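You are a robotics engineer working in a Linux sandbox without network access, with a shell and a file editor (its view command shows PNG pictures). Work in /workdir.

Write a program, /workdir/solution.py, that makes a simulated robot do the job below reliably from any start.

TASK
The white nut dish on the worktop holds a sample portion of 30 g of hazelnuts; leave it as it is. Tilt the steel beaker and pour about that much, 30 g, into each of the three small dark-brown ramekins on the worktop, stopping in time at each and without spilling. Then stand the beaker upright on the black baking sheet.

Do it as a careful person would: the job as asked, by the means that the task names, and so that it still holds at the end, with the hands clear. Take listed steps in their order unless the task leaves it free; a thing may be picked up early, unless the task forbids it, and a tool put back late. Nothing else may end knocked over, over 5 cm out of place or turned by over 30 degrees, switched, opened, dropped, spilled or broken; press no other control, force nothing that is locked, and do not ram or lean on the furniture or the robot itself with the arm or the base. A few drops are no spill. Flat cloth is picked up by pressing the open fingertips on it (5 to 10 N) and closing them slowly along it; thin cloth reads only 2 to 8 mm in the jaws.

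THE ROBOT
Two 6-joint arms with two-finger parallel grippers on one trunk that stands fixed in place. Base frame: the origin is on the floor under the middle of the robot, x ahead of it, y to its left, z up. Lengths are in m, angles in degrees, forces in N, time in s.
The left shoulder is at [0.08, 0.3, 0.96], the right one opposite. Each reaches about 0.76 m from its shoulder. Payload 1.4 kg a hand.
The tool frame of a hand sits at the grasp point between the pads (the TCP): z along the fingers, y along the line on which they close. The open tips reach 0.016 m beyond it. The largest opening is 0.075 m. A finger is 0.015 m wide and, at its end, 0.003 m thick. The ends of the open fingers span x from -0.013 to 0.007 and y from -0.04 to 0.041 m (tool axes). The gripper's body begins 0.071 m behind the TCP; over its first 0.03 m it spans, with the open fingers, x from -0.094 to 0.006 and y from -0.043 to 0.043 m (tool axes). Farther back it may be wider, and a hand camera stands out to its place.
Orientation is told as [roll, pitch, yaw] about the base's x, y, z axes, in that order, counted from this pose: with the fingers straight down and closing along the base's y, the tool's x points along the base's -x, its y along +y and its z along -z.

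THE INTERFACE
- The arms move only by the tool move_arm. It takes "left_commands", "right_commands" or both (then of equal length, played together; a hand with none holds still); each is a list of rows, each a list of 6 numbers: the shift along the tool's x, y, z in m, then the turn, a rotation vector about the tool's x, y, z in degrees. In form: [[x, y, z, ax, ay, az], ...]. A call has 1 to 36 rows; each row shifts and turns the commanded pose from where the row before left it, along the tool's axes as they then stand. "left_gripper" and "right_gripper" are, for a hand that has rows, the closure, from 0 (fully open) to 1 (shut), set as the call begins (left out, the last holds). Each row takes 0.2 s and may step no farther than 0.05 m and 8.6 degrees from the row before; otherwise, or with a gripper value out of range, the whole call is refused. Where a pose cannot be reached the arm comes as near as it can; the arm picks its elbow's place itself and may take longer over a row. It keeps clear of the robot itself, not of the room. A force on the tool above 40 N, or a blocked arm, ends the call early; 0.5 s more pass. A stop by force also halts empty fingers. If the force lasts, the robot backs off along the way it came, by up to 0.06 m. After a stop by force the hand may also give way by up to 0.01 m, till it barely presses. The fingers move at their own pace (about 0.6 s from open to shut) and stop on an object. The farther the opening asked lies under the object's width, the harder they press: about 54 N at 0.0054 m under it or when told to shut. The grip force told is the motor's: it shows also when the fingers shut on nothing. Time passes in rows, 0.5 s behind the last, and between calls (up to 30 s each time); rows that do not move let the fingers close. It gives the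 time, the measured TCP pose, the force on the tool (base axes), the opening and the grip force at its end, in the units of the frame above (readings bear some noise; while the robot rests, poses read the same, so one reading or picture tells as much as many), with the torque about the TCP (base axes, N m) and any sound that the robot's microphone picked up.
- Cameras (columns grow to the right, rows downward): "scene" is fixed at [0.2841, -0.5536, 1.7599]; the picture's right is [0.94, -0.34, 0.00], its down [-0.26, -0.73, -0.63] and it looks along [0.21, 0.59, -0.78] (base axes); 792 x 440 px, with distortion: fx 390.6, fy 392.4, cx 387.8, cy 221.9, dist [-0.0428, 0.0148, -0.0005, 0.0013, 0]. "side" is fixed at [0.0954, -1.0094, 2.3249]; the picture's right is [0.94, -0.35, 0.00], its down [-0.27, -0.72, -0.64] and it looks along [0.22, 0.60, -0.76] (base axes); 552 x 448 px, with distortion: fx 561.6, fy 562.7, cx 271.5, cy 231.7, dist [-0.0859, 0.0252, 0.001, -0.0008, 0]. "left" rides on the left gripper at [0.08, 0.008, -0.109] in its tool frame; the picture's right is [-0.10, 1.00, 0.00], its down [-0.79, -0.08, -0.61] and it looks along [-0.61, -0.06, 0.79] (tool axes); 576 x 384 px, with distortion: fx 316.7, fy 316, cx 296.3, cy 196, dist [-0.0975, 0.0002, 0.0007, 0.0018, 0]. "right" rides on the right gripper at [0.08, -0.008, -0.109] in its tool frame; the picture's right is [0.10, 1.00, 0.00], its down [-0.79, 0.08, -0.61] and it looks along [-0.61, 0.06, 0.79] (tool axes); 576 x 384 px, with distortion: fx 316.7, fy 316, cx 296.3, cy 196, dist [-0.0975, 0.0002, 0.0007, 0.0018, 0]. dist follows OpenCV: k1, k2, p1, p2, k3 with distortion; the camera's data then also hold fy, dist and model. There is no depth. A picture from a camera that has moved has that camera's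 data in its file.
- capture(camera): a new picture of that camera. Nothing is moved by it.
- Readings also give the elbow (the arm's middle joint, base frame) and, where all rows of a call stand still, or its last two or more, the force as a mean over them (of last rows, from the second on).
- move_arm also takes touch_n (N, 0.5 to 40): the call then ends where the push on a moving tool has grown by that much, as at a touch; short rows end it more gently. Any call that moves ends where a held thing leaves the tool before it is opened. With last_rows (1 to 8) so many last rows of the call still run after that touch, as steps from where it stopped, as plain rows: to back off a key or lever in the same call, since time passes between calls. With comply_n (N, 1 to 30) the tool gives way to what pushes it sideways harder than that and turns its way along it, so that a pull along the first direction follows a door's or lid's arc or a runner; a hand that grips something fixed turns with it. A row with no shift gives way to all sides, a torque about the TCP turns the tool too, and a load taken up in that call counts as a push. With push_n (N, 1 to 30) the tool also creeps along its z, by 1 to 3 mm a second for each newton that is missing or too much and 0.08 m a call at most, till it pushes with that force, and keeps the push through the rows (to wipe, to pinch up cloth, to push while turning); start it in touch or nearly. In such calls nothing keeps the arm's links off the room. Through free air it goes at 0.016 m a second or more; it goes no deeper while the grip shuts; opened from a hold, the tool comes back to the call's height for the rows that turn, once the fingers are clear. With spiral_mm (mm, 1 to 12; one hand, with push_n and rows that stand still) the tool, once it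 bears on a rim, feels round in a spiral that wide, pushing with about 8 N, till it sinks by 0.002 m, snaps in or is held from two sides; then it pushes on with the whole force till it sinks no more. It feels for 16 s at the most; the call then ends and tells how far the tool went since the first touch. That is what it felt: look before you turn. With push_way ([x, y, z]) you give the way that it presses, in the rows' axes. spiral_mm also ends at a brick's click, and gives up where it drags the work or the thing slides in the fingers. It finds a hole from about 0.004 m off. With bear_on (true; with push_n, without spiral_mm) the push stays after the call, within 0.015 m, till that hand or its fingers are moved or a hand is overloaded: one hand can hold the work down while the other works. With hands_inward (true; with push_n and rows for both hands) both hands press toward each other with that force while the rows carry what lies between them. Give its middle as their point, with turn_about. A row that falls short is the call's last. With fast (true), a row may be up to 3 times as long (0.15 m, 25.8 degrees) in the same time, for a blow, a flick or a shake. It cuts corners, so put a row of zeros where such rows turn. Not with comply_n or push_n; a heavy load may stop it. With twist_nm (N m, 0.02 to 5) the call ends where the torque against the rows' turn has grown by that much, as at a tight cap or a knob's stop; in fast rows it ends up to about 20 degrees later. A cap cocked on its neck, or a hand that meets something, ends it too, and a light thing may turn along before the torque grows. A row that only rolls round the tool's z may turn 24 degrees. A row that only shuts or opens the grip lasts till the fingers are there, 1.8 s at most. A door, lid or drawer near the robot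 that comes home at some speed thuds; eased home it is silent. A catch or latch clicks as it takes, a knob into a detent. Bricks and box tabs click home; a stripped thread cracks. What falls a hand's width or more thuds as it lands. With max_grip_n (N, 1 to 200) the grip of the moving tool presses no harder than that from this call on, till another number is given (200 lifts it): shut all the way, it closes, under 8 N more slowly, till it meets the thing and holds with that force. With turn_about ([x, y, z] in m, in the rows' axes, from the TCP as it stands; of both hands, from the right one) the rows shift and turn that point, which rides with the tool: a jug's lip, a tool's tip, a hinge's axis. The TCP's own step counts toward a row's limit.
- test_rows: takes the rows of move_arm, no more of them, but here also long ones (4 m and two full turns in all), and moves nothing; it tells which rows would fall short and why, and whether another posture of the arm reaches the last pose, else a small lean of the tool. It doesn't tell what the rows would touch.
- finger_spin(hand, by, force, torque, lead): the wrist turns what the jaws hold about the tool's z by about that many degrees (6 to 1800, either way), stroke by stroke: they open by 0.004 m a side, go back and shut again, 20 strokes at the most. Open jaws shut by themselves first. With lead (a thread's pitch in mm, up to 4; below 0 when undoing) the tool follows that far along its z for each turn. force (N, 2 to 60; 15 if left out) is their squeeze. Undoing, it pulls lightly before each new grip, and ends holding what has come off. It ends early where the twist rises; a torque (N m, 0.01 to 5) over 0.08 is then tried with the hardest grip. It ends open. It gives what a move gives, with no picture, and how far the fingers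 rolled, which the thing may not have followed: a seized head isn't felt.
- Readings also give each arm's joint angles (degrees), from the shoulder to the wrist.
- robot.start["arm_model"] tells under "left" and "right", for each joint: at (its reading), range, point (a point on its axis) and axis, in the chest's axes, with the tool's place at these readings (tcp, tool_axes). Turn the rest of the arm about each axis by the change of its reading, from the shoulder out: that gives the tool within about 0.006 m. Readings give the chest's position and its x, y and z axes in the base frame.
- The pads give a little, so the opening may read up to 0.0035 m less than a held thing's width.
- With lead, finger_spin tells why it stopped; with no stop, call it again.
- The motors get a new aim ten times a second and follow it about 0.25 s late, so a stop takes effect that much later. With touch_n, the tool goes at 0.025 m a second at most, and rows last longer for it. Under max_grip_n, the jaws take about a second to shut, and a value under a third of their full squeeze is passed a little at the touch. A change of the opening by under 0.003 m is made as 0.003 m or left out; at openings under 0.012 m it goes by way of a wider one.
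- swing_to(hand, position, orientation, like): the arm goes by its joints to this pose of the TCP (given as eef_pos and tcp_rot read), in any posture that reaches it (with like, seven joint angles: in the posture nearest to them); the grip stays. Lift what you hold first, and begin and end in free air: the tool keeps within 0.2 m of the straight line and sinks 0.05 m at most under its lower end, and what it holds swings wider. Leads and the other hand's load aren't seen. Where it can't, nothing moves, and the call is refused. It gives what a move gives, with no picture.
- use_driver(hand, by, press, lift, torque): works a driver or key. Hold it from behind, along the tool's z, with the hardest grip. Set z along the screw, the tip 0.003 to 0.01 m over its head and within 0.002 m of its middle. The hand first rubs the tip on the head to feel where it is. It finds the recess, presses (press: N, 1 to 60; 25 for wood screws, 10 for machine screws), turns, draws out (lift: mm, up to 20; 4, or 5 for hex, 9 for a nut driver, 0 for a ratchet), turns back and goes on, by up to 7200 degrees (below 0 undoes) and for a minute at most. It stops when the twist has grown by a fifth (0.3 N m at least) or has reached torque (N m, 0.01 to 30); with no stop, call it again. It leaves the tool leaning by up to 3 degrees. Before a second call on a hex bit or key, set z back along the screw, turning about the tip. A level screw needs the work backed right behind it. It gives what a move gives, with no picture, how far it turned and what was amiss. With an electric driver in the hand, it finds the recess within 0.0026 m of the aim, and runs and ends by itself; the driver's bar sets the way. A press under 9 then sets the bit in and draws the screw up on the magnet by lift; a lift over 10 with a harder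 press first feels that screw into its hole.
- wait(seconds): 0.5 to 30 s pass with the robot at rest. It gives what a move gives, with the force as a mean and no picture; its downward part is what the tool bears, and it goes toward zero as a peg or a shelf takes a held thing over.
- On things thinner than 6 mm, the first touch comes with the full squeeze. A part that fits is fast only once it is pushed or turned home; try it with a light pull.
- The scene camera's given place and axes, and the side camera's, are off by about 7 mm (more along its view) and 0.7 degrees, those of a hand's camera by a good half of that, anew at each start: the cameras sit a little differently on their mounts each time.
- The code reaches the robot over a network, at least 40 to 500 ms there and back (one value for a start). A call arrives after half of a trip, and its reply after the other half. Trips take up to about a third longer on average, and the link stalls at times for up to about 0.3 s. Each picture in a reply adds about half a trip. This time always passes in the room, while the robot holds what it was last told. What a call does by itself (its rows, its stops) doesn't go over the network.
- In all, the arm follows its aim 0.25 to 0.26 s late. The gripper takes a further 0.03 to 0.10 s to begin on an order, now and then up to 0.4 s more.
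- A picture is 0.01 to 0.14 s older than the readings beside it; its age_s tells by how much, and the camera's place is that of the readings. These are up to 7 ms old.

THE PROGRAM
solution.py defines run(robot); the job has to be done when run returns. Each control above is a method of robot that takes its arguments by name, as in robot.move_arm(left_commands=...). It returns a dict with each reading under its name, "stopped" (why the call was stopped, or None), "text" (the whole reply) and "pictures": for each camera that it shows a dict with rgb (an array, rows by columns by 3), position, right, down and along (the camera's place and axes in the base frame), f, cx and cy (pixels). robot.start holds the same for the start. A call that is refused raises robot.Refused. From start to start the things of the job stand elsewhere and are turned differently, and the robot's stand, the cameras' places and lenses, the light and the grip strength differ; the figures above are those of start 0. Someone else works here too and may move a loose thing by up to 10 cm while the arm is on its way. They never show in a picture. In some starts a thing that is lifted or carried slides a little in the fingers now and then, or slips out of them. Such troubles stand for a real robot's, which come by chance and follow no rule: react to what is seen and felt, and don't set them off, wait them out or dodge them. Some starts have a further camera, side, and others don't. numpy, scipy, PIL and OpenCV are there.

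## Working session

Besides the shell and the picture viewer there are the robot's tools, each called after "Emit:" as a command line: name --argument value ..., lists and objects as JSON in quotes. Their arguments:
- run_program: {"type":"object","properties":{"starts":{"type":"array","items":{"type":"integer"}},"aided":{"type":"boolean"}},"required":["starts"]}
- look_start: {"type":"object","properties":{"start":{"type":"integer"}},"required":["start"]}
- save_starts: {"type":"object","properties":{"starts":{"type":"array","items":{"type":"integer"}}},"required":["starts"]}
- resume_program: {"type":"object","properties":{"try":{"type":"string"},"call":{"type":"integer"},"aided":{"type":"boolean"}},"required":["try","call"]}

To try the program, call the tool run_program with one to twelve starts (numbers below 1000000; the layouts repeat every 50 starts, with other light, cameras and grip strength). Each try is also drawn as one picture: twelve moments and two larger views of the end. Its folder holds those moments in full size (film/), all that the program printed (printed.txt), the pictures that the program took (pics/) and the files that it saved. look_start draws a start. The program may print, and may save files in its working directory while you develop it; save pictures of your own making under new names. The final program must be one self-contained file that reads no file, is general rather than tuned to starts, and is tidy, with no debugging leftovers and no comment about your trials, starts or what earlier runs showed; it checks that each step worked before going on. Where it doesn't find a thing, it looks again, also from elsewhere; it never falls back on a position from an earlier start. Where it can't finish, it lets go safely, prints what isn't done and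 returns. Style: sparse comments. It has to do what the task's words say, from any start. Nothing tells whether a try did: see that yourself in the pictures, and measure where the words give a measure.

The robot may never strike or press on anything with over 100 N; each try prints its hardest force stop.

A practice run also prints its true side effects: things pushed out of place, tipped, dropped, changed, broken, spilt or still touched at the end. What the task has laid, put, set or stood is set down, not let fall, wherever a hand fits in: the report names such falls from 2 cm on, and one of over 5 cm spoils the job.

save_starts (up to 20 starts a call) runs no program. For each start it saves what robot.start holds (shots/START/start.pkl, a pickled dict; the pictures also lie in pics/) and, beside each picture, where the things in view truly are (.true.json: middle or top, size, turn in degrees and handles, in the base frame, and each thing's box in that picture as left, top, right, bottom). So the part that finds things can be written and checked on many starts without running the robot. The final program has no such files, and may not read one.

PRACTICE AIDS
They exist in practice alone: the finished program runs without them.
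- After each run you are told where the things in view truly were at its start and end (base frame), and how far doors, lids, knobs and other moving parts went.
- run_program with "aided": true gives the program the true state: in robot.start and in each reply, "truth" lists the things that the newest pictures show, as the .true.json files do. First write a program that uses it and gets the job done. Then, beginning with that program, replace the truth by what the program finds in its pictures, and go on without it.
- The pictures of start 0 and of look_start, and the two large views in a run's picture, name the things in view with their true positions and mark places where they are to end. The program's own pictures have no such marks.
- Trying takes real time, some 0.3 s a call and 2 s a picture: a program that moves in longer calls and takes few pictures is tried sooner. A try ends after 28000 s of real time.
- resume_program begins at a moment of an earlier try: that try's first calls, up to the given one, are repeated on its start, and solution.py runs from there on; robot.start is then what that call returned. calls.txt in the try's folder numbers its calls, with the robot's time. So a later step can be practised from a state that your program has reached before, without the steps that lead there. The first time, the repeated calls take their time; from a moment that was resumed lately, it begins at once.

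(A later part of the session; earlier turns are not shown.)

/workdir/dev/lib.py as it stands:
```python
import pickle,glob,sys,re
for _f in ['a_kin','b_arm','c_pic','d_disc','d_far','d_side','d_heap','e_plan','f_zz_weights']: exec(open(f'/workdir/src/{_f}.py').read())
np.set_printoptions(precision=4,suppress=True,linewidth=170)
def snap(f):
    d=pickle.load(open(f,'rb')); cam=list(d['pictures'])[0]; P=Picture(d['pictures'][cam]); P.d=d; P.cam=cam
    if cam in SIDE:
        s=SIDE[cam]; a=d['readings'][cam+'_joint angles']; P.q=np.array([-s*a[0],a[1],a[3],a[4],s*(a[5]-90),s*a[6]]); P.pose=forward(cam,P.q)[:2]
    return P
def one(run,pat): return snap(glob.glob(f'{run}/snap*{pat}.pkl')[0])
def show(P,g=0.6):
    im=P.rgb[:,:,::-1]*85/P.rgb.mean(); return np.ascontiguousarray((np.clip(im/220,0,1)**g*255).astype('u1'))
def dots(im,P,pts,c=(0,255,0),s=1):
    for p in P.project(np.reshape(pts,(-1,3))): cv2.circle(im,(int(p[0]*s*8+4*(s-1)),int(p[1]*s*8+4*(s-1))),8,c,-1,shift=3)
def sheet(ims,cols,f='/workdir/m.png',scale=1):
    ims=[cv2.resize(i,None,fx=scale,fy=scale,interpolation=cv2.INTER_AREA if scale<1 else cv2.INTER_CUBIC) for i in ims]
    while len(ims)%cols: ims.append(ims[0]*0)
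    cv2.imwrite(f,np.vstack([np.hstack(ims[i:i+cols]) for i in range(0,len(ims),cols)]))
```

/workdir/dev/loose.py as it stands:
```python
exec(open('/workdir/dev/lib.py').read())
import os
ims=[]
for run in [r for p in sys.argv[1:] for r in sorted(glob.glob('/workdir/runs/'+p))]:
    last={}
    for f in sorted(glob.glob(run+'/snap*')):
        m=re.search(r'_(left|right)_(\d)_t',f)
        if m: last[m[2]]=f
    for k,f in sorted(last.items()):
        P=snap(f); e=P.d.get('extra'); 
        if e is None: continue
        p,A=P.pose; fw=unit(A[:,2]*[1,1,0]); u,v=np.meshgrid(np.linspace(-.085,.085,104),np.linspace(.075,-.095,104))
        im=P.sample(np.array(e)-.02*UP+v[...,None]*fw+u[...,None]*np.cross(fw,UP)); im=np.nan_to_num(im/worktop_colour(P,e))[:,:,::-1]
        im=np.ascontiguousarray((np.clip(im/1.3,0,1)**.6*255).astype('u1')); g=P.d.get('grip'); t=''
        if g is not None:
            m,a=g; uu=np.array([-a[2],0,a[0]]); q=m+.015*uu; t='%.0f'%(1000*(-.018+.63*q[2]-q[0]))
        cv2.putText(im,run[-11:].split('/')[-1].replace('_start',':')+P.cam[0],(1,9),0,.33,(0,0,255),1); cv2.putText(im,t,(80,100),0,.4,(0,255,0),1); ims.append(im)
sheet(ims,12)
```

```bash
cd /workdir; for s in 1 10 3 4 6 7 76 72 14 13; do echo "== $s"; grep -v '^far\|^Estim' runs/030_start$s/log.txt | sed 's/stretch /s/; s/ \[[-0-9,]*\] \[[-0-9,]*\]//' | cut -c1-190; done; python dev/loose.py '030_*'
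```

```text
== 1
grasp right c14 s-0.30 rise 0.007 o66.0 d52 sw-0 oh12 ahead 6
   !! 15 stopped in row 6 (right hand): the held thing left the tool; the commanded pose is now the measured one
Looking again: the right arm was stopped: stopped in row 6 (right hand): the held thing left the tool; the commanded pose is now the measured one.
grasp right c32 s-0.30 rise 0.008 o62.7 d56 sw0 oh13 ahead 5
lift c34 load 0.24 o62.7 d56 sw-2 oh15
fill 0 r c64 :0 83:0 85:0 87:0 89:0 91:0 93:0 95:1 97:1 99:7 8 101:7 103:19 25 o57.8 d84 sw15 oh22 (15, 23)
put right c73 o57.8 d84 sw15 oh22
grasp left c91 s-0.30 rise -0.010 o62.9 d53 sw-0 oh11 ahead 5
lift c93 load 0.30 o62.8 d55 sw-4 oh16
fill 0 l c98 :21 95:50 o62.0 d57 sw-6 oh20 (15, 23)
fill 2 l c109 :1 94:8 13 19 38 o62.0 d57 sw-6 oh20 (15, 23)
fill 1 l c130 :1 93:4 7 9 12 13 94.5:14 96:16 97.5:29 o61.4 d62 sw-3 oh22 (15, 23)
put left c139 o61.4 d62 sw-3 oh22
grasp right c154 s-0.30 rise 0.011 o67.7 d56 sw0 oh14 ahead 6
lift c156 load 0.23 o67.7 d53 sw-1 oh7
put right c167 o67.2 d51 sw0 oh1
== 10
grasp right c16 s-0.30 rise 0.011 o65.0 d55 sw0 oh12 ahead 5
lift c18 load 0.27 o65.0 d57 sw-2 oh14
fill 2 r c37 :0 83:1 85:7 8 87:17 18 88:29 o63.7 d59 sw-2 oh14 (15, 23)
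fill 1 r c51 :0 87:11 10 88.5:11 90:19 30 o63.4 d60 sw-3 oh17 (15, 23)
fill 0 r c64 :0 89:5 6 91:14 19 32 o63.4 d59 sw-1 oh14 (15, 23)
put right c75 o63.4 d58 sw-1 oh14
== 3
grasp right c15 s-0.30 rise -0.003 o66.1 d54 sw0 oh12 ahead 5
lift c17 load 0.24 o66.1 d56 sw-2 oh15
fill 0 r c43 :0 83:0 85:1 87:4 6 89:6 91:9 10 92.5:14 17 27 o60.6 d63 sw3 oh20 (15, 23)
fill 2 r c62 :0 91.5:0 93.5:0 95.5:4 15 16 97:23 29 o60.0 d67 sw5 oh23 (15, 23)
put right c71 o60.0 d67 sw5 oh23
grasp right c86 s-0.30 rise -0.002 o61.5 d55 sw0 oh13 ahead 6
lift c88 load 0.22 o61.5 d52 sw-1 oh11
fill 1 r c117 :0 92:0 94:8 11 15 21 21 95:25 26 96:27 o60.0 d68 sw1 oh24 (15, 23)
put right c128 o60.0 d62 sw2 oh19
== 4
grasp right c20 s-0.30 rise -0.015 o66.1 d57 sw0 oh12 ahead 3
lift c22 load 0.27 o66.1 d59 sw-4 oh17
fill 2 r c43 :0 83:3 3 85:3 87:10 12 88.5:16 20 39 o65.7 d61 sw-5 oh20 (15, 23)
fill 0 r c67 :0 87.5:3 9 10 89:14 16 90.5:20 25 27 o65.7 d61 sw-5 oh21 (15, 23)
fill 1 r c89 :0 89.5:0 91.5:5 16 21 21 92.5:21 93.5:22 94.5:26 35 o65.7 d60 sw-5 oh20 (15, 23)
put right c100 o65.7 d61 sw-5 oh20
== 6
grasp right c14 s-0.30 rise -0.003 o62.9 d53 sw0 oh10 ahead 5
lift c16 load 0.28 o62.9 d52 sw-1 oh12
fill 2 r c42 :0 83:0 85:0 87:0 89:3 11 15 25 27 90:29 o62.7 d56 sw-4 oh23 (15, 20)
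fill 1 r c71 :0 89:0 91:3 8 11 18 16 92:23 22 93:25 28 o62.5 d55 sw-4 oh23 (15, 23)
fill 0 r c96 :0 92:1 94:1 96:8 12 18 18 97:21 26 28 o62.5 d54 sw1 oh19 (15, 23)
put right c107 o62.5 d55 sw-2 oh21
== 7
grasp right c14 s-0.30 rise 0.028 o66.7 d52 sw-1 oh10 ahead 5
lift c16 load 0.26 o66.7 d46 sw0 oh1
put right c26 o66.7 d46 sw0 oh1
grasp right c41 s-0.30 rise 0.023 o64.7 d55 sw0 oh13 ahead 5
lift c43 load 0.28 o64.7 d53 sw1 oh9
fill 2 r c93 :0 83:0 85:0 87:0 89:0 91:0 93:0 95:2 8 12 15 15 96.5:15 98:20 21 99:24 25 100:23 101:24 102:25 103:29 o61.6 d63 sw6 oh17 (15, 23)
fill 0 r c116 :0 102:0 104:6 9 14 14 105.5:19 25 27 o61.2 d67 sw12 oh13 (25, 23)
put right c126 o61.2 d67 sw12 oh13
grasp right c144 s-0.30 rise 0.024 o62.8 d54 sw0 oh11 ahead 4
lift c146 load 0.23 o62.8 d51 sw-0 oh6
fill 1 r c159 :0 101.5:10 17 25 28 o62.4 d52 sw1 oh5 (20, 23)
put right c170 o62.4 d50 sw1 oh3
== 76
grasp right c14 s-0.30 rise 0.006 o66.6 d54 sw-0 oh13 ahead 6
lift c16 load 0.28 o66.6 d54 sw-5 oh16
fill 0 r c43 :0 83:0 85:0 87:3 3 89:3 91:7 15 25 26 92:39 o66.4 d56 sw-3 oh18 (15, 23)
fill 1 r c62 :0 91:0 93:0 95:7 12 13 96.5:26 41 o66.4 d54 sw-0 oh14 (15, 23)
put right c71 o66.4 d54 sw-0 oh14
grasp left c84 s-0.30 rise 0.019 o63.1 d52 sw-0 oh9 ahead 4
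lift c86 load 0.28 o63.1 d50 sw-1 oh8
fill 2 l c113 :0 88.5:0 90.5:0 92.5:0 94.5:0 96.5:2 98.5:6 16 18 99.5:25 32 o62.9 d48 sw-1 oh4 (15, 23)
put left c122 o62.9 d48 sw-1 oh4
grasp right c136 s-0.30 rise 0.010 o67.3 d55 sw0 oh12 ahead 5
lift c138 load 0.20 o67.3 d51 sw-2 oh6
put right c151 o67.3 d50 sw-2 oh4
== 72
grasp right c16 s-0.30 rise 0.012 o64.6 d51 sw-0 oh9 ahead 5
lift c18 load 0.35 o64.3 d51 sw-2 oh11
fill 0 r c33 :0 83:1 85:7 8 87:16 27 o63.2 d54 sw-5 oh20 (15, 23)
put right c42 o63.2 d54 sw-5 oh20
Looking again: the fingers did not close on the beaker.
grasp left c77 s-0.20 rise 0.009 o63.7 d50 sw-0 oh9 ahead 5
lift c79 load 0.27 o63.7 d49 sw-2 oh11
fill 2 l c110 :0 83:0 85:0 87:0 89:0 91:0 93:0 95:2 3 97:10 18 25 27 o60.3 d60 sw1 oh24 (15, 23)
put left c119 o60.3 d60 sw1 oh24
grasp left c135 s-0.30 rise 0.009 o63.0 d50 sw-0 oh9 ahead 4
lift c137 load 0.29 o63.0 d51 sw-3 oh12
fill 1 l c155 :0 92:0 94:1 96:9 18 22 24 97:32 o62.4 d53 sw0 oh11 (15, 23)
put left c164 o62.4 d53 sw0 oh11
grasp right c177 s-0.30 rise 0.012 o68.0 d52 sw-0 oh10 ahead 5
lift c179 load 0.28 o68.0 d52 sw-3 oh11
put right c192 o63.5 d53 sw-5 oh17
== 14
grasp right c14 s-0.30 rise 0.013 o63.1 d54 sw-0 oh12 ahead 6
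lift c16 load 0.28 o63.1 d48 sw-0 oh3
put right c26 o63.1 d48 sw-0 oh3
grasp right c44 s-0.30 rise 0.012 o62.7 d53 sw0 oh13 ahead 7
lift c46 load 0.32 o62.7 d47 sw-0 oh1
put right c55 o62.7 d47 sw-0 oh1
grasp right c70 s-0.30 rise 0.011 o62.4 d53 sw0 oh11 ahead 5
lift c72 load 0.26 o62.4 d49 sw-0 oh0
put right c82 o62.4 d49 sw-0 oh0
grasp right c98 s-0.30 rise 0.012 o66.6 d51 sw-0 oh9 ahead 4
lift c100 load 0.37 o66.6 d47 sw-1 oh7
fill 2 r c130 :0 83:1 85:1 87:4 3 89:5 91:10 11 92.5:13 17 18 93.5:26 31 o66.2 d45 sw1 oh3 (15, 23)
fill 0 r c152 :0 92.5:0 94.5:0 96.5:5 13 18 22 24 97.5:27 o66.2 d44 sw3 oh2 (15, 23)
fill 1 r c168 :0 96.5:1 98.5:1 100.5:3 102.5:9 20 30 o65.8 d45 sw5 oh-0 (15, 23)
put right c179 o65.8 d44 sw5 oh0
== 13
grasp right c32 s1.35 rise 0.027 o68.3 d12 sw-0 oh-7 ahead 12
Looking again: the fingers did not get round the beaker.
grasp right c116 s0.60 rise 0.027 o65.7 d18 sw-0 oh-10 ahead 4
grasp right c141 s-0.30 rise 0.028 o62.6 d51 sw-0 oh9 ahead 4
lift c143 load 0.26 o62.6 d50 sw2 oh6
put right c153 o62.6 d50 sw2 oh6
grasp left c168 s-0.30 rise -0.003 o65.7 d53 sw-0 oh13 ahead 7
lift c170 load 0.32 o65.7 d53 sw-3 oh15
fill 2 l c192 :0 83:0 85:0 87:1 89:1 91:3 93:5 95:11 24 43 o65.3 d54 sw-4 oh16 (15, 23)
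fill 1 l c208 :0 94:7 14 22 24 95:29 o65.3 d55 sw-9 oh19 (15, 23)
put left c217 o65.3 d55 sw-9 oh19
grasp left c229 s-0.30 rise -0.002 o65.5 d52 sw-0 oh10 ahead 4
lift c231 load 0.31 o65.5 d54 sw-3 oh13
fill 0 l c255 :0 90:0 92:0 94:4 7 8 96:15 14 97.5:14 99:24 37 o65.1 d55 sw-4 oh17 (15, 23)
put left c264 o65.1 d55 sw-4 oh17
grasp right c281 s-0.30 rise 0.031 o63.0 d52 sw-0 oh10 ahead 5
lift c283 load 0.22 o63.0 d47 sw1 oh-0
put right c294 o62.8 d43 sw2 oh-6
```

View /workdir/m.png

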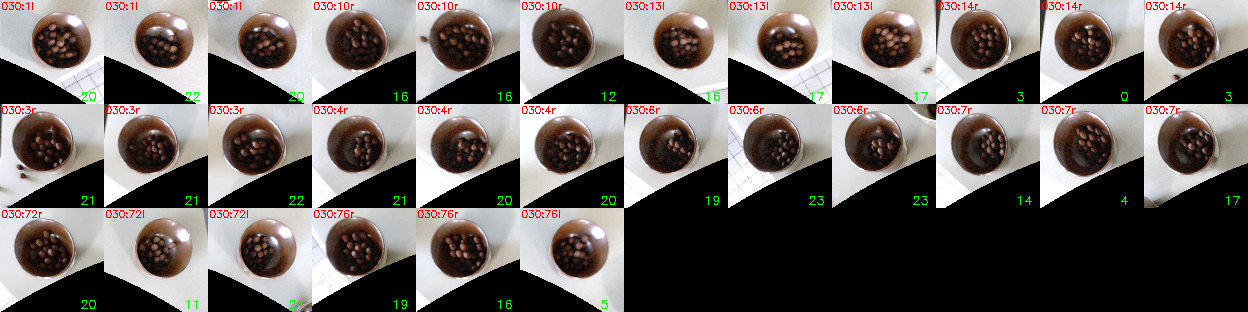

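```bash
cd /workdir && ls && wc -l src/*.py && cat dev/mk.sh && cat src/a_*.py src/b_*.py
```

```text
dev
learn
m.png
m1.png
m2.png
old
pics
runs
shots
solution.py
src
start0
  134 src/a_kin.py
   97 src/b_arm.py
   34 src/c_pic.py
   87 src/d_disc.py
   93 src/d_far.py
   32 src/d_heap.py
   63 src/d_side.py
  192 src/e_plan.py
  288 src/f_hand.py
  215 src/f_job.py
  264 src/f_zz_weights.py
 1499 total
#!/bin/bash
cd /workdir; cat src/[a-f]_*.py "$@" > solution.py; python -c "exec(open('solution.py').read())" && echo built
"""Pours a 30 g portion of hazelnuts into each of three ramekins and stands the beaker on the sheet."""
import base64
import itertools

import cv2
import numpy as np
from scipy.optimize import least_squares, linear_sum_assignment
from scipy.spatial.transform import Rotation

TOP = 0.92
BEAKER_HEIGHT, BEAKER_FOOT, BEAKER_MOUTH = 0.125, 0.028, 0.036
RAMEKIN_HEIGHT, RAMEKIN_RADIUS = 0.041, 0.044
SHEET_SIZE, SHEET_HEIGHT = (0.24, 0.18), 0.018
WORK_AREA, NEAREST = np.array([0.62, 0.0, TOP]), 0.33
PORTION = 30.0
ENOUGH = PORTION - 3

SIDE = {'left': 1.0, 'right': -1.0}
UP = np.array([0.0, 0.0, 1.0])
FINGERS_DOWN = np.diag([-1.0, 1.0, -1.0])
LIMITS = np.array([[-140, 140], [-85, 115], [16, 170], [-84, 84], [-84, 84], [-116.5, 116.5]])
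UPPER_ARM, FOREARM, WRIST_TO_TCP = 0.264, np.array([0.245, 0.0, 0.06]), np.array([0.044, 0.0, 0.1663])
LEAST_BEND = 20.0
STIFFNESS = np.array([80.0, 80, 80, 10, 10, 10])
FRICTION = np.array([0.3, 0.7, 0.45, 0.5, 0.4, 0.3])
PARKED, READY = np.array([0.0, -40, 129, 58, 0, 0]), np.array([0.0, -25, 100, 45, 0, 0])


class Trouble(Exception):
    """A step has failed, and may work after a new look."""


class Hopeless(Exception):
    """The job cannot be finished."""


# Kinematics. A posture q holds the six joint angles in degrees; a pose is (position, axes).

def turn(axis, degrees):
    angle = np.radians(degrees)
    i, j = (axis + 1) % 3, (axis + 2) % 3
    m = np.zeros(np.shape(angle) + (3, 3))
    m[..., axis, axis] = 1
    m[..., i, i] = m[..., j, j] = np.cos(angle)
    m[..., j, i], m[..., i, j] = np.sin(angle), -np.sin(angle)
    return m


def unit(v):
    return np.asarray(v, float) / np.linalg.norm(v, axis=-1, keepdims=True)


def distance(a, b):
    return np.linalg.norm(np.asarray(a)[..., :2] - np.asarray(b)[..., :2], axis=-1)


def at_height(xy, z):
    return np.array([xy[0], xy[1], z])


def beaker_radius(depth):
    return BEAKER_MOUTH - (BEAKER_MOUTH - BEAKER_FOOT) * depth / BEAKER_HEIGHT


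def arm_base(hand):
    return np.array([0.06, 0.3 * SIDE[hand], 0.96])


def bearing(hand, place):
    away = np.asarray(place)[:2] - arm_base(hand)[:2]
    return np.degrees(np.arctan2(away[1], away[0]))


def forward(hand, q):
    """The tool's pose and points along the forearm and wrist."""
    q = np.asarray(q, float)
    axes = turn(2, q[..., 0]) @ turn(1, q[..., 1])
    elbow = arm_base(hand) + turn(2, q[..., 0]) @ [0.02, 0, 0] + axes @ [0, 0, UPPER_ARM]
    axes = axes @ turn(1, q[..., 2] - 90)
    links = [elbow + axes @ (FOREARM * [share, 1, 1]) for share in (0.5, 0.75, 1)]
    axes = axes @ turn(1, q[..., 3] - 90)
    wrist = links[-1] + axes @ [0, 0, -0.074]
    links.append(wrist + axes @ [0.05, 0, 0])
    axes = axes @ turn(0, q[..., 4]) @ turn(2, q[..., 5]) @ FINGERS_DOWN
    return wrist + axes @ WRIST_TO_TCP, axes, np.stack(links, -2)


def inverse(hand, position, axes):
    """The posture for a pose, or the nearest one that leaves the elbow bent: a stretched arm misreads forces."""
    wrist = position - axes @ WRIST_TO_TCP - arm_base(hand)
    q1 = np.degrees(np.arctan2(wrist[1], wrist[0]))
    m = turn(2, -q1) @ axes
    pitch = np.degrees(np.arctan2(-m[0, 2], -m[2, 2]))
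    m = turn(1, -pitch) @ m
    q5, q6 = np.degrees([np.arcsin(np.clip(m[1, 2], -1, 1)), np.arctan2(-m[0, 1], -m[0, 0])])
    out = np.hypot(wrist[0], wrist[1]) - 0.02 + 0.074 * np.sin(np.radians(pitch))
    up = wrist[2] + 0.074 * np.cos(np.radians(pitch))
    fore = np.linalg.norm(FOREARM)
    cosine = (out ** 2 + up ** 2 - UPPER_ARM ** 2 - fore ** 2) / (2 * UPPER_ARM * fore)
    bend = np.arccos(np.clip(cosine, -1, np.cos(np.radians(LEAST_BEND))))
    q2 = np.degrees(np.arctan2(out, up) - np.arctan2(fore * np.sin(bend), UPPER_ARM + fore * np.cos(bend)))
    q3 = np.degrees(bend + np.arctan2(FOREARM[2], FOREARM[0]))
    return np.array([q1, q2, q3, (pitch - q2 - q3) % 360 - 180, q5, q6])


def joint_room(postures):
    """Degrees left to the nearest limit; negative for a pose out of reach."""
    q = np.atleast_2d(postures)
    return min((q - LIMITS[:, 0] - [0, 0, 19, 0, 0, 0]).min(), (LIMITS[:, 1] - q).min())


def shortfall(hand, position, axes):
    """How far a pose lies beyond the arm's reach; 1 where a joint's limit is in the way."""
    q = inverse(hand, position, axes)
    if np.any((q < LIMITS[:, 0]) | (q > LIMITS[:, 1])):
        return 1.0
    return round(float(np.linalg.norm(forward(hand, q)[0] - position)), 4)


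def hand_axes(heading, pitch, roll=0.0):
    return turn(2, heading) @ turn(1, pitch - 90) @ turn(2, roll) @ FINGERS_DOWN


def camera_mount(hand):
    """The hand camera's place in the tool frame, and its right, down and along axes as rows."""
    s = SIDE[hand]
    u, _, v = np.linalg.svd([[-0.10 * s, 1, 0], [-0.79, -0.08 * s, -0.61], [-0.61, -0.06 * s, 0.79]])
    return np.array([0.08, 0.008 * s, -0.109]), u @ v


def droop(hand, q, load):
    """How far each joint gives under a load (kg) at the tool."""
    height = forward(hand, np.vstack([q, q + 0.01 * np.eye(6)]))[0][:, 2]
    return np.degrees(-9.81 * load * (height[1:] - height[0]) / np.radians(0.01) / STIFFNESS)


class Arm:
    """Moves one arm through postures, allowing for its droop and friction."""

    def __init__(self, robot, hand):
        self.robot, self.hand = robot, hand
        self.load, self.adrift = 0.0, False
        self.take(robot.start)
        self.restart()

    def take(self, reply):
        s, angles = SIDE[self.hand], reply[self.hand + '_joint angles']
        self.measured = np.array([-s * angles[0], angles[1], angles[3], angles[4], s * (angles[5] - 90), s * angles[6]])
        self.opening = reply[self.hand + '_opening']

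    def restart(self):
        self.q, self.lead, self.trim = self.measured.copy(), np.zeros(6), np.zeros(6)
        self.command = forward(self.hand, self.q - droop(self.hand, self.q, self.load))[:2]

    def anchor(self):
        """Makes the robot's commanded pose the one kept here again."""
        position, axes = self.command
        angles = Rotation.from_matrix(axes @ FINGERS_DOWN).as_euler('xyz', degrees=True)
        self.take(self.robot.swing_to(hand=self.hand, position=position.tolist(), orientation=angles.tolist()))
        self.adrift = False

    @property
    def pose(self):
        return forward(self.hand, self.measured)[:2]

    def rows(self, postures, fast):
        rows = []
        for q in postures:
            self.lead = np.clip(self.lead + 3 * (q - self.q), -FRICTION, FRICTION)
            self.q = np.array(q, float)
            aim = q - droop(self.hand, q, self.load) + self.lead + self.trim
            position, axes, _ = forward(self.hand, np.clip(aim, LIMITS[:, 0] - 1, LIMITS[:, 1] + 1))
            shift = self.command[1].T @ (position - self.command[0])
            spin = Rotation.from_matrix(self.command[1].T @ axes).as_rotvec(degrees=True)
            parts = int(max(np.linalg.norm(shift) / 0.0499, np.linalg.norm(spin) / 8.59) / (3 if fast else 1)) + 1
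            for k in range(parts):
                done = Rotation.from_rotvec(spin * k / parts, degrees=True).as_matrix()
                rows.append([float(v) for v in np.r_[done.T @ shift, spin] / parts])
            self.command = position, axes
        return rows

    def follow(self, postures, closure=None, fast=False, **options):
        rows = self.rows(postures, fast)
        for first in range(0, len(rows), 36):
            order = {self.hand + '_commands': rows[first:first + 36], 'fast': fast, **options}
            if closure is not None:
                order[self.hand + '_gripper'] = closure
            reply = self.robot.move_arm(**order)
            self.take(reply)
            if reply['stopped']:
                self.restart()
                self.adrift = True
                raise Trouble(f'the {self.hand} arm was stopped: {reply["stopped"]}')
            self.adrift |= 'out of reach' in reply['text']

    def steps(self, start, end, stride=0.042, angle=7.5):
        """Postures along the straight way in joint space, one for each row."""
        for count in itertools.count(1):
            path = np.linspace(start, end, count + 1)
            positions, axes, _ = forward(self.hand, path)
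            spins = Rotation.from_matrix(np.swapaxes(axes[:-1], 1, 2) @ axes[1:]).magnitude()
            if np.linalg.norm(np.diff(positions, axis=0), axis=1).max() < stride and np.degrees(spins.max()) < angle:
                return list(path[1:])

    def way(self, *postures, **pace):
        stops = [self.q, *postures]
        return [q for start, end in zip(stops, stops[1:]) for q in self.steps(start, end, **pace)]

    def go(self, *postures, closure=None, **pace):
        self.follow(self.way(*postures, **pace), closure)

    def miss(self):
        return forward(self.hand, self.q)[0] - self.pose[0]

    def settle(self, within=0.002, tries=3):
        for _ in range(tries):
            if np.linalg.norm(self.miss()) < within:
                return
            error = self.q - self.measured
            stuck = np.abs(error) > 0.12
            self.trim += np.where(stuck, np.where(error * self.lead > 0, 0.9, 0.3) * error, 0)
            self.lead = np.where(stuck, FRICTION * np.sign(error), self.lead)
            self.follow([self.q])

    def weigh(self, trust=1.0):
        """Corrects the load from how far the wrist hangs below its posture."""
        per_kg = droop(self.hand, self.q, 1.0)
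        self.load = float(np.clip(self.load + trust * (self.measured - self.q)[3] / per_kg[3], 0.05, 0.5))

    def picture(self):
        return Picture(self.robot.capture(camera=self.hand)['pictures'][self.hand])
```

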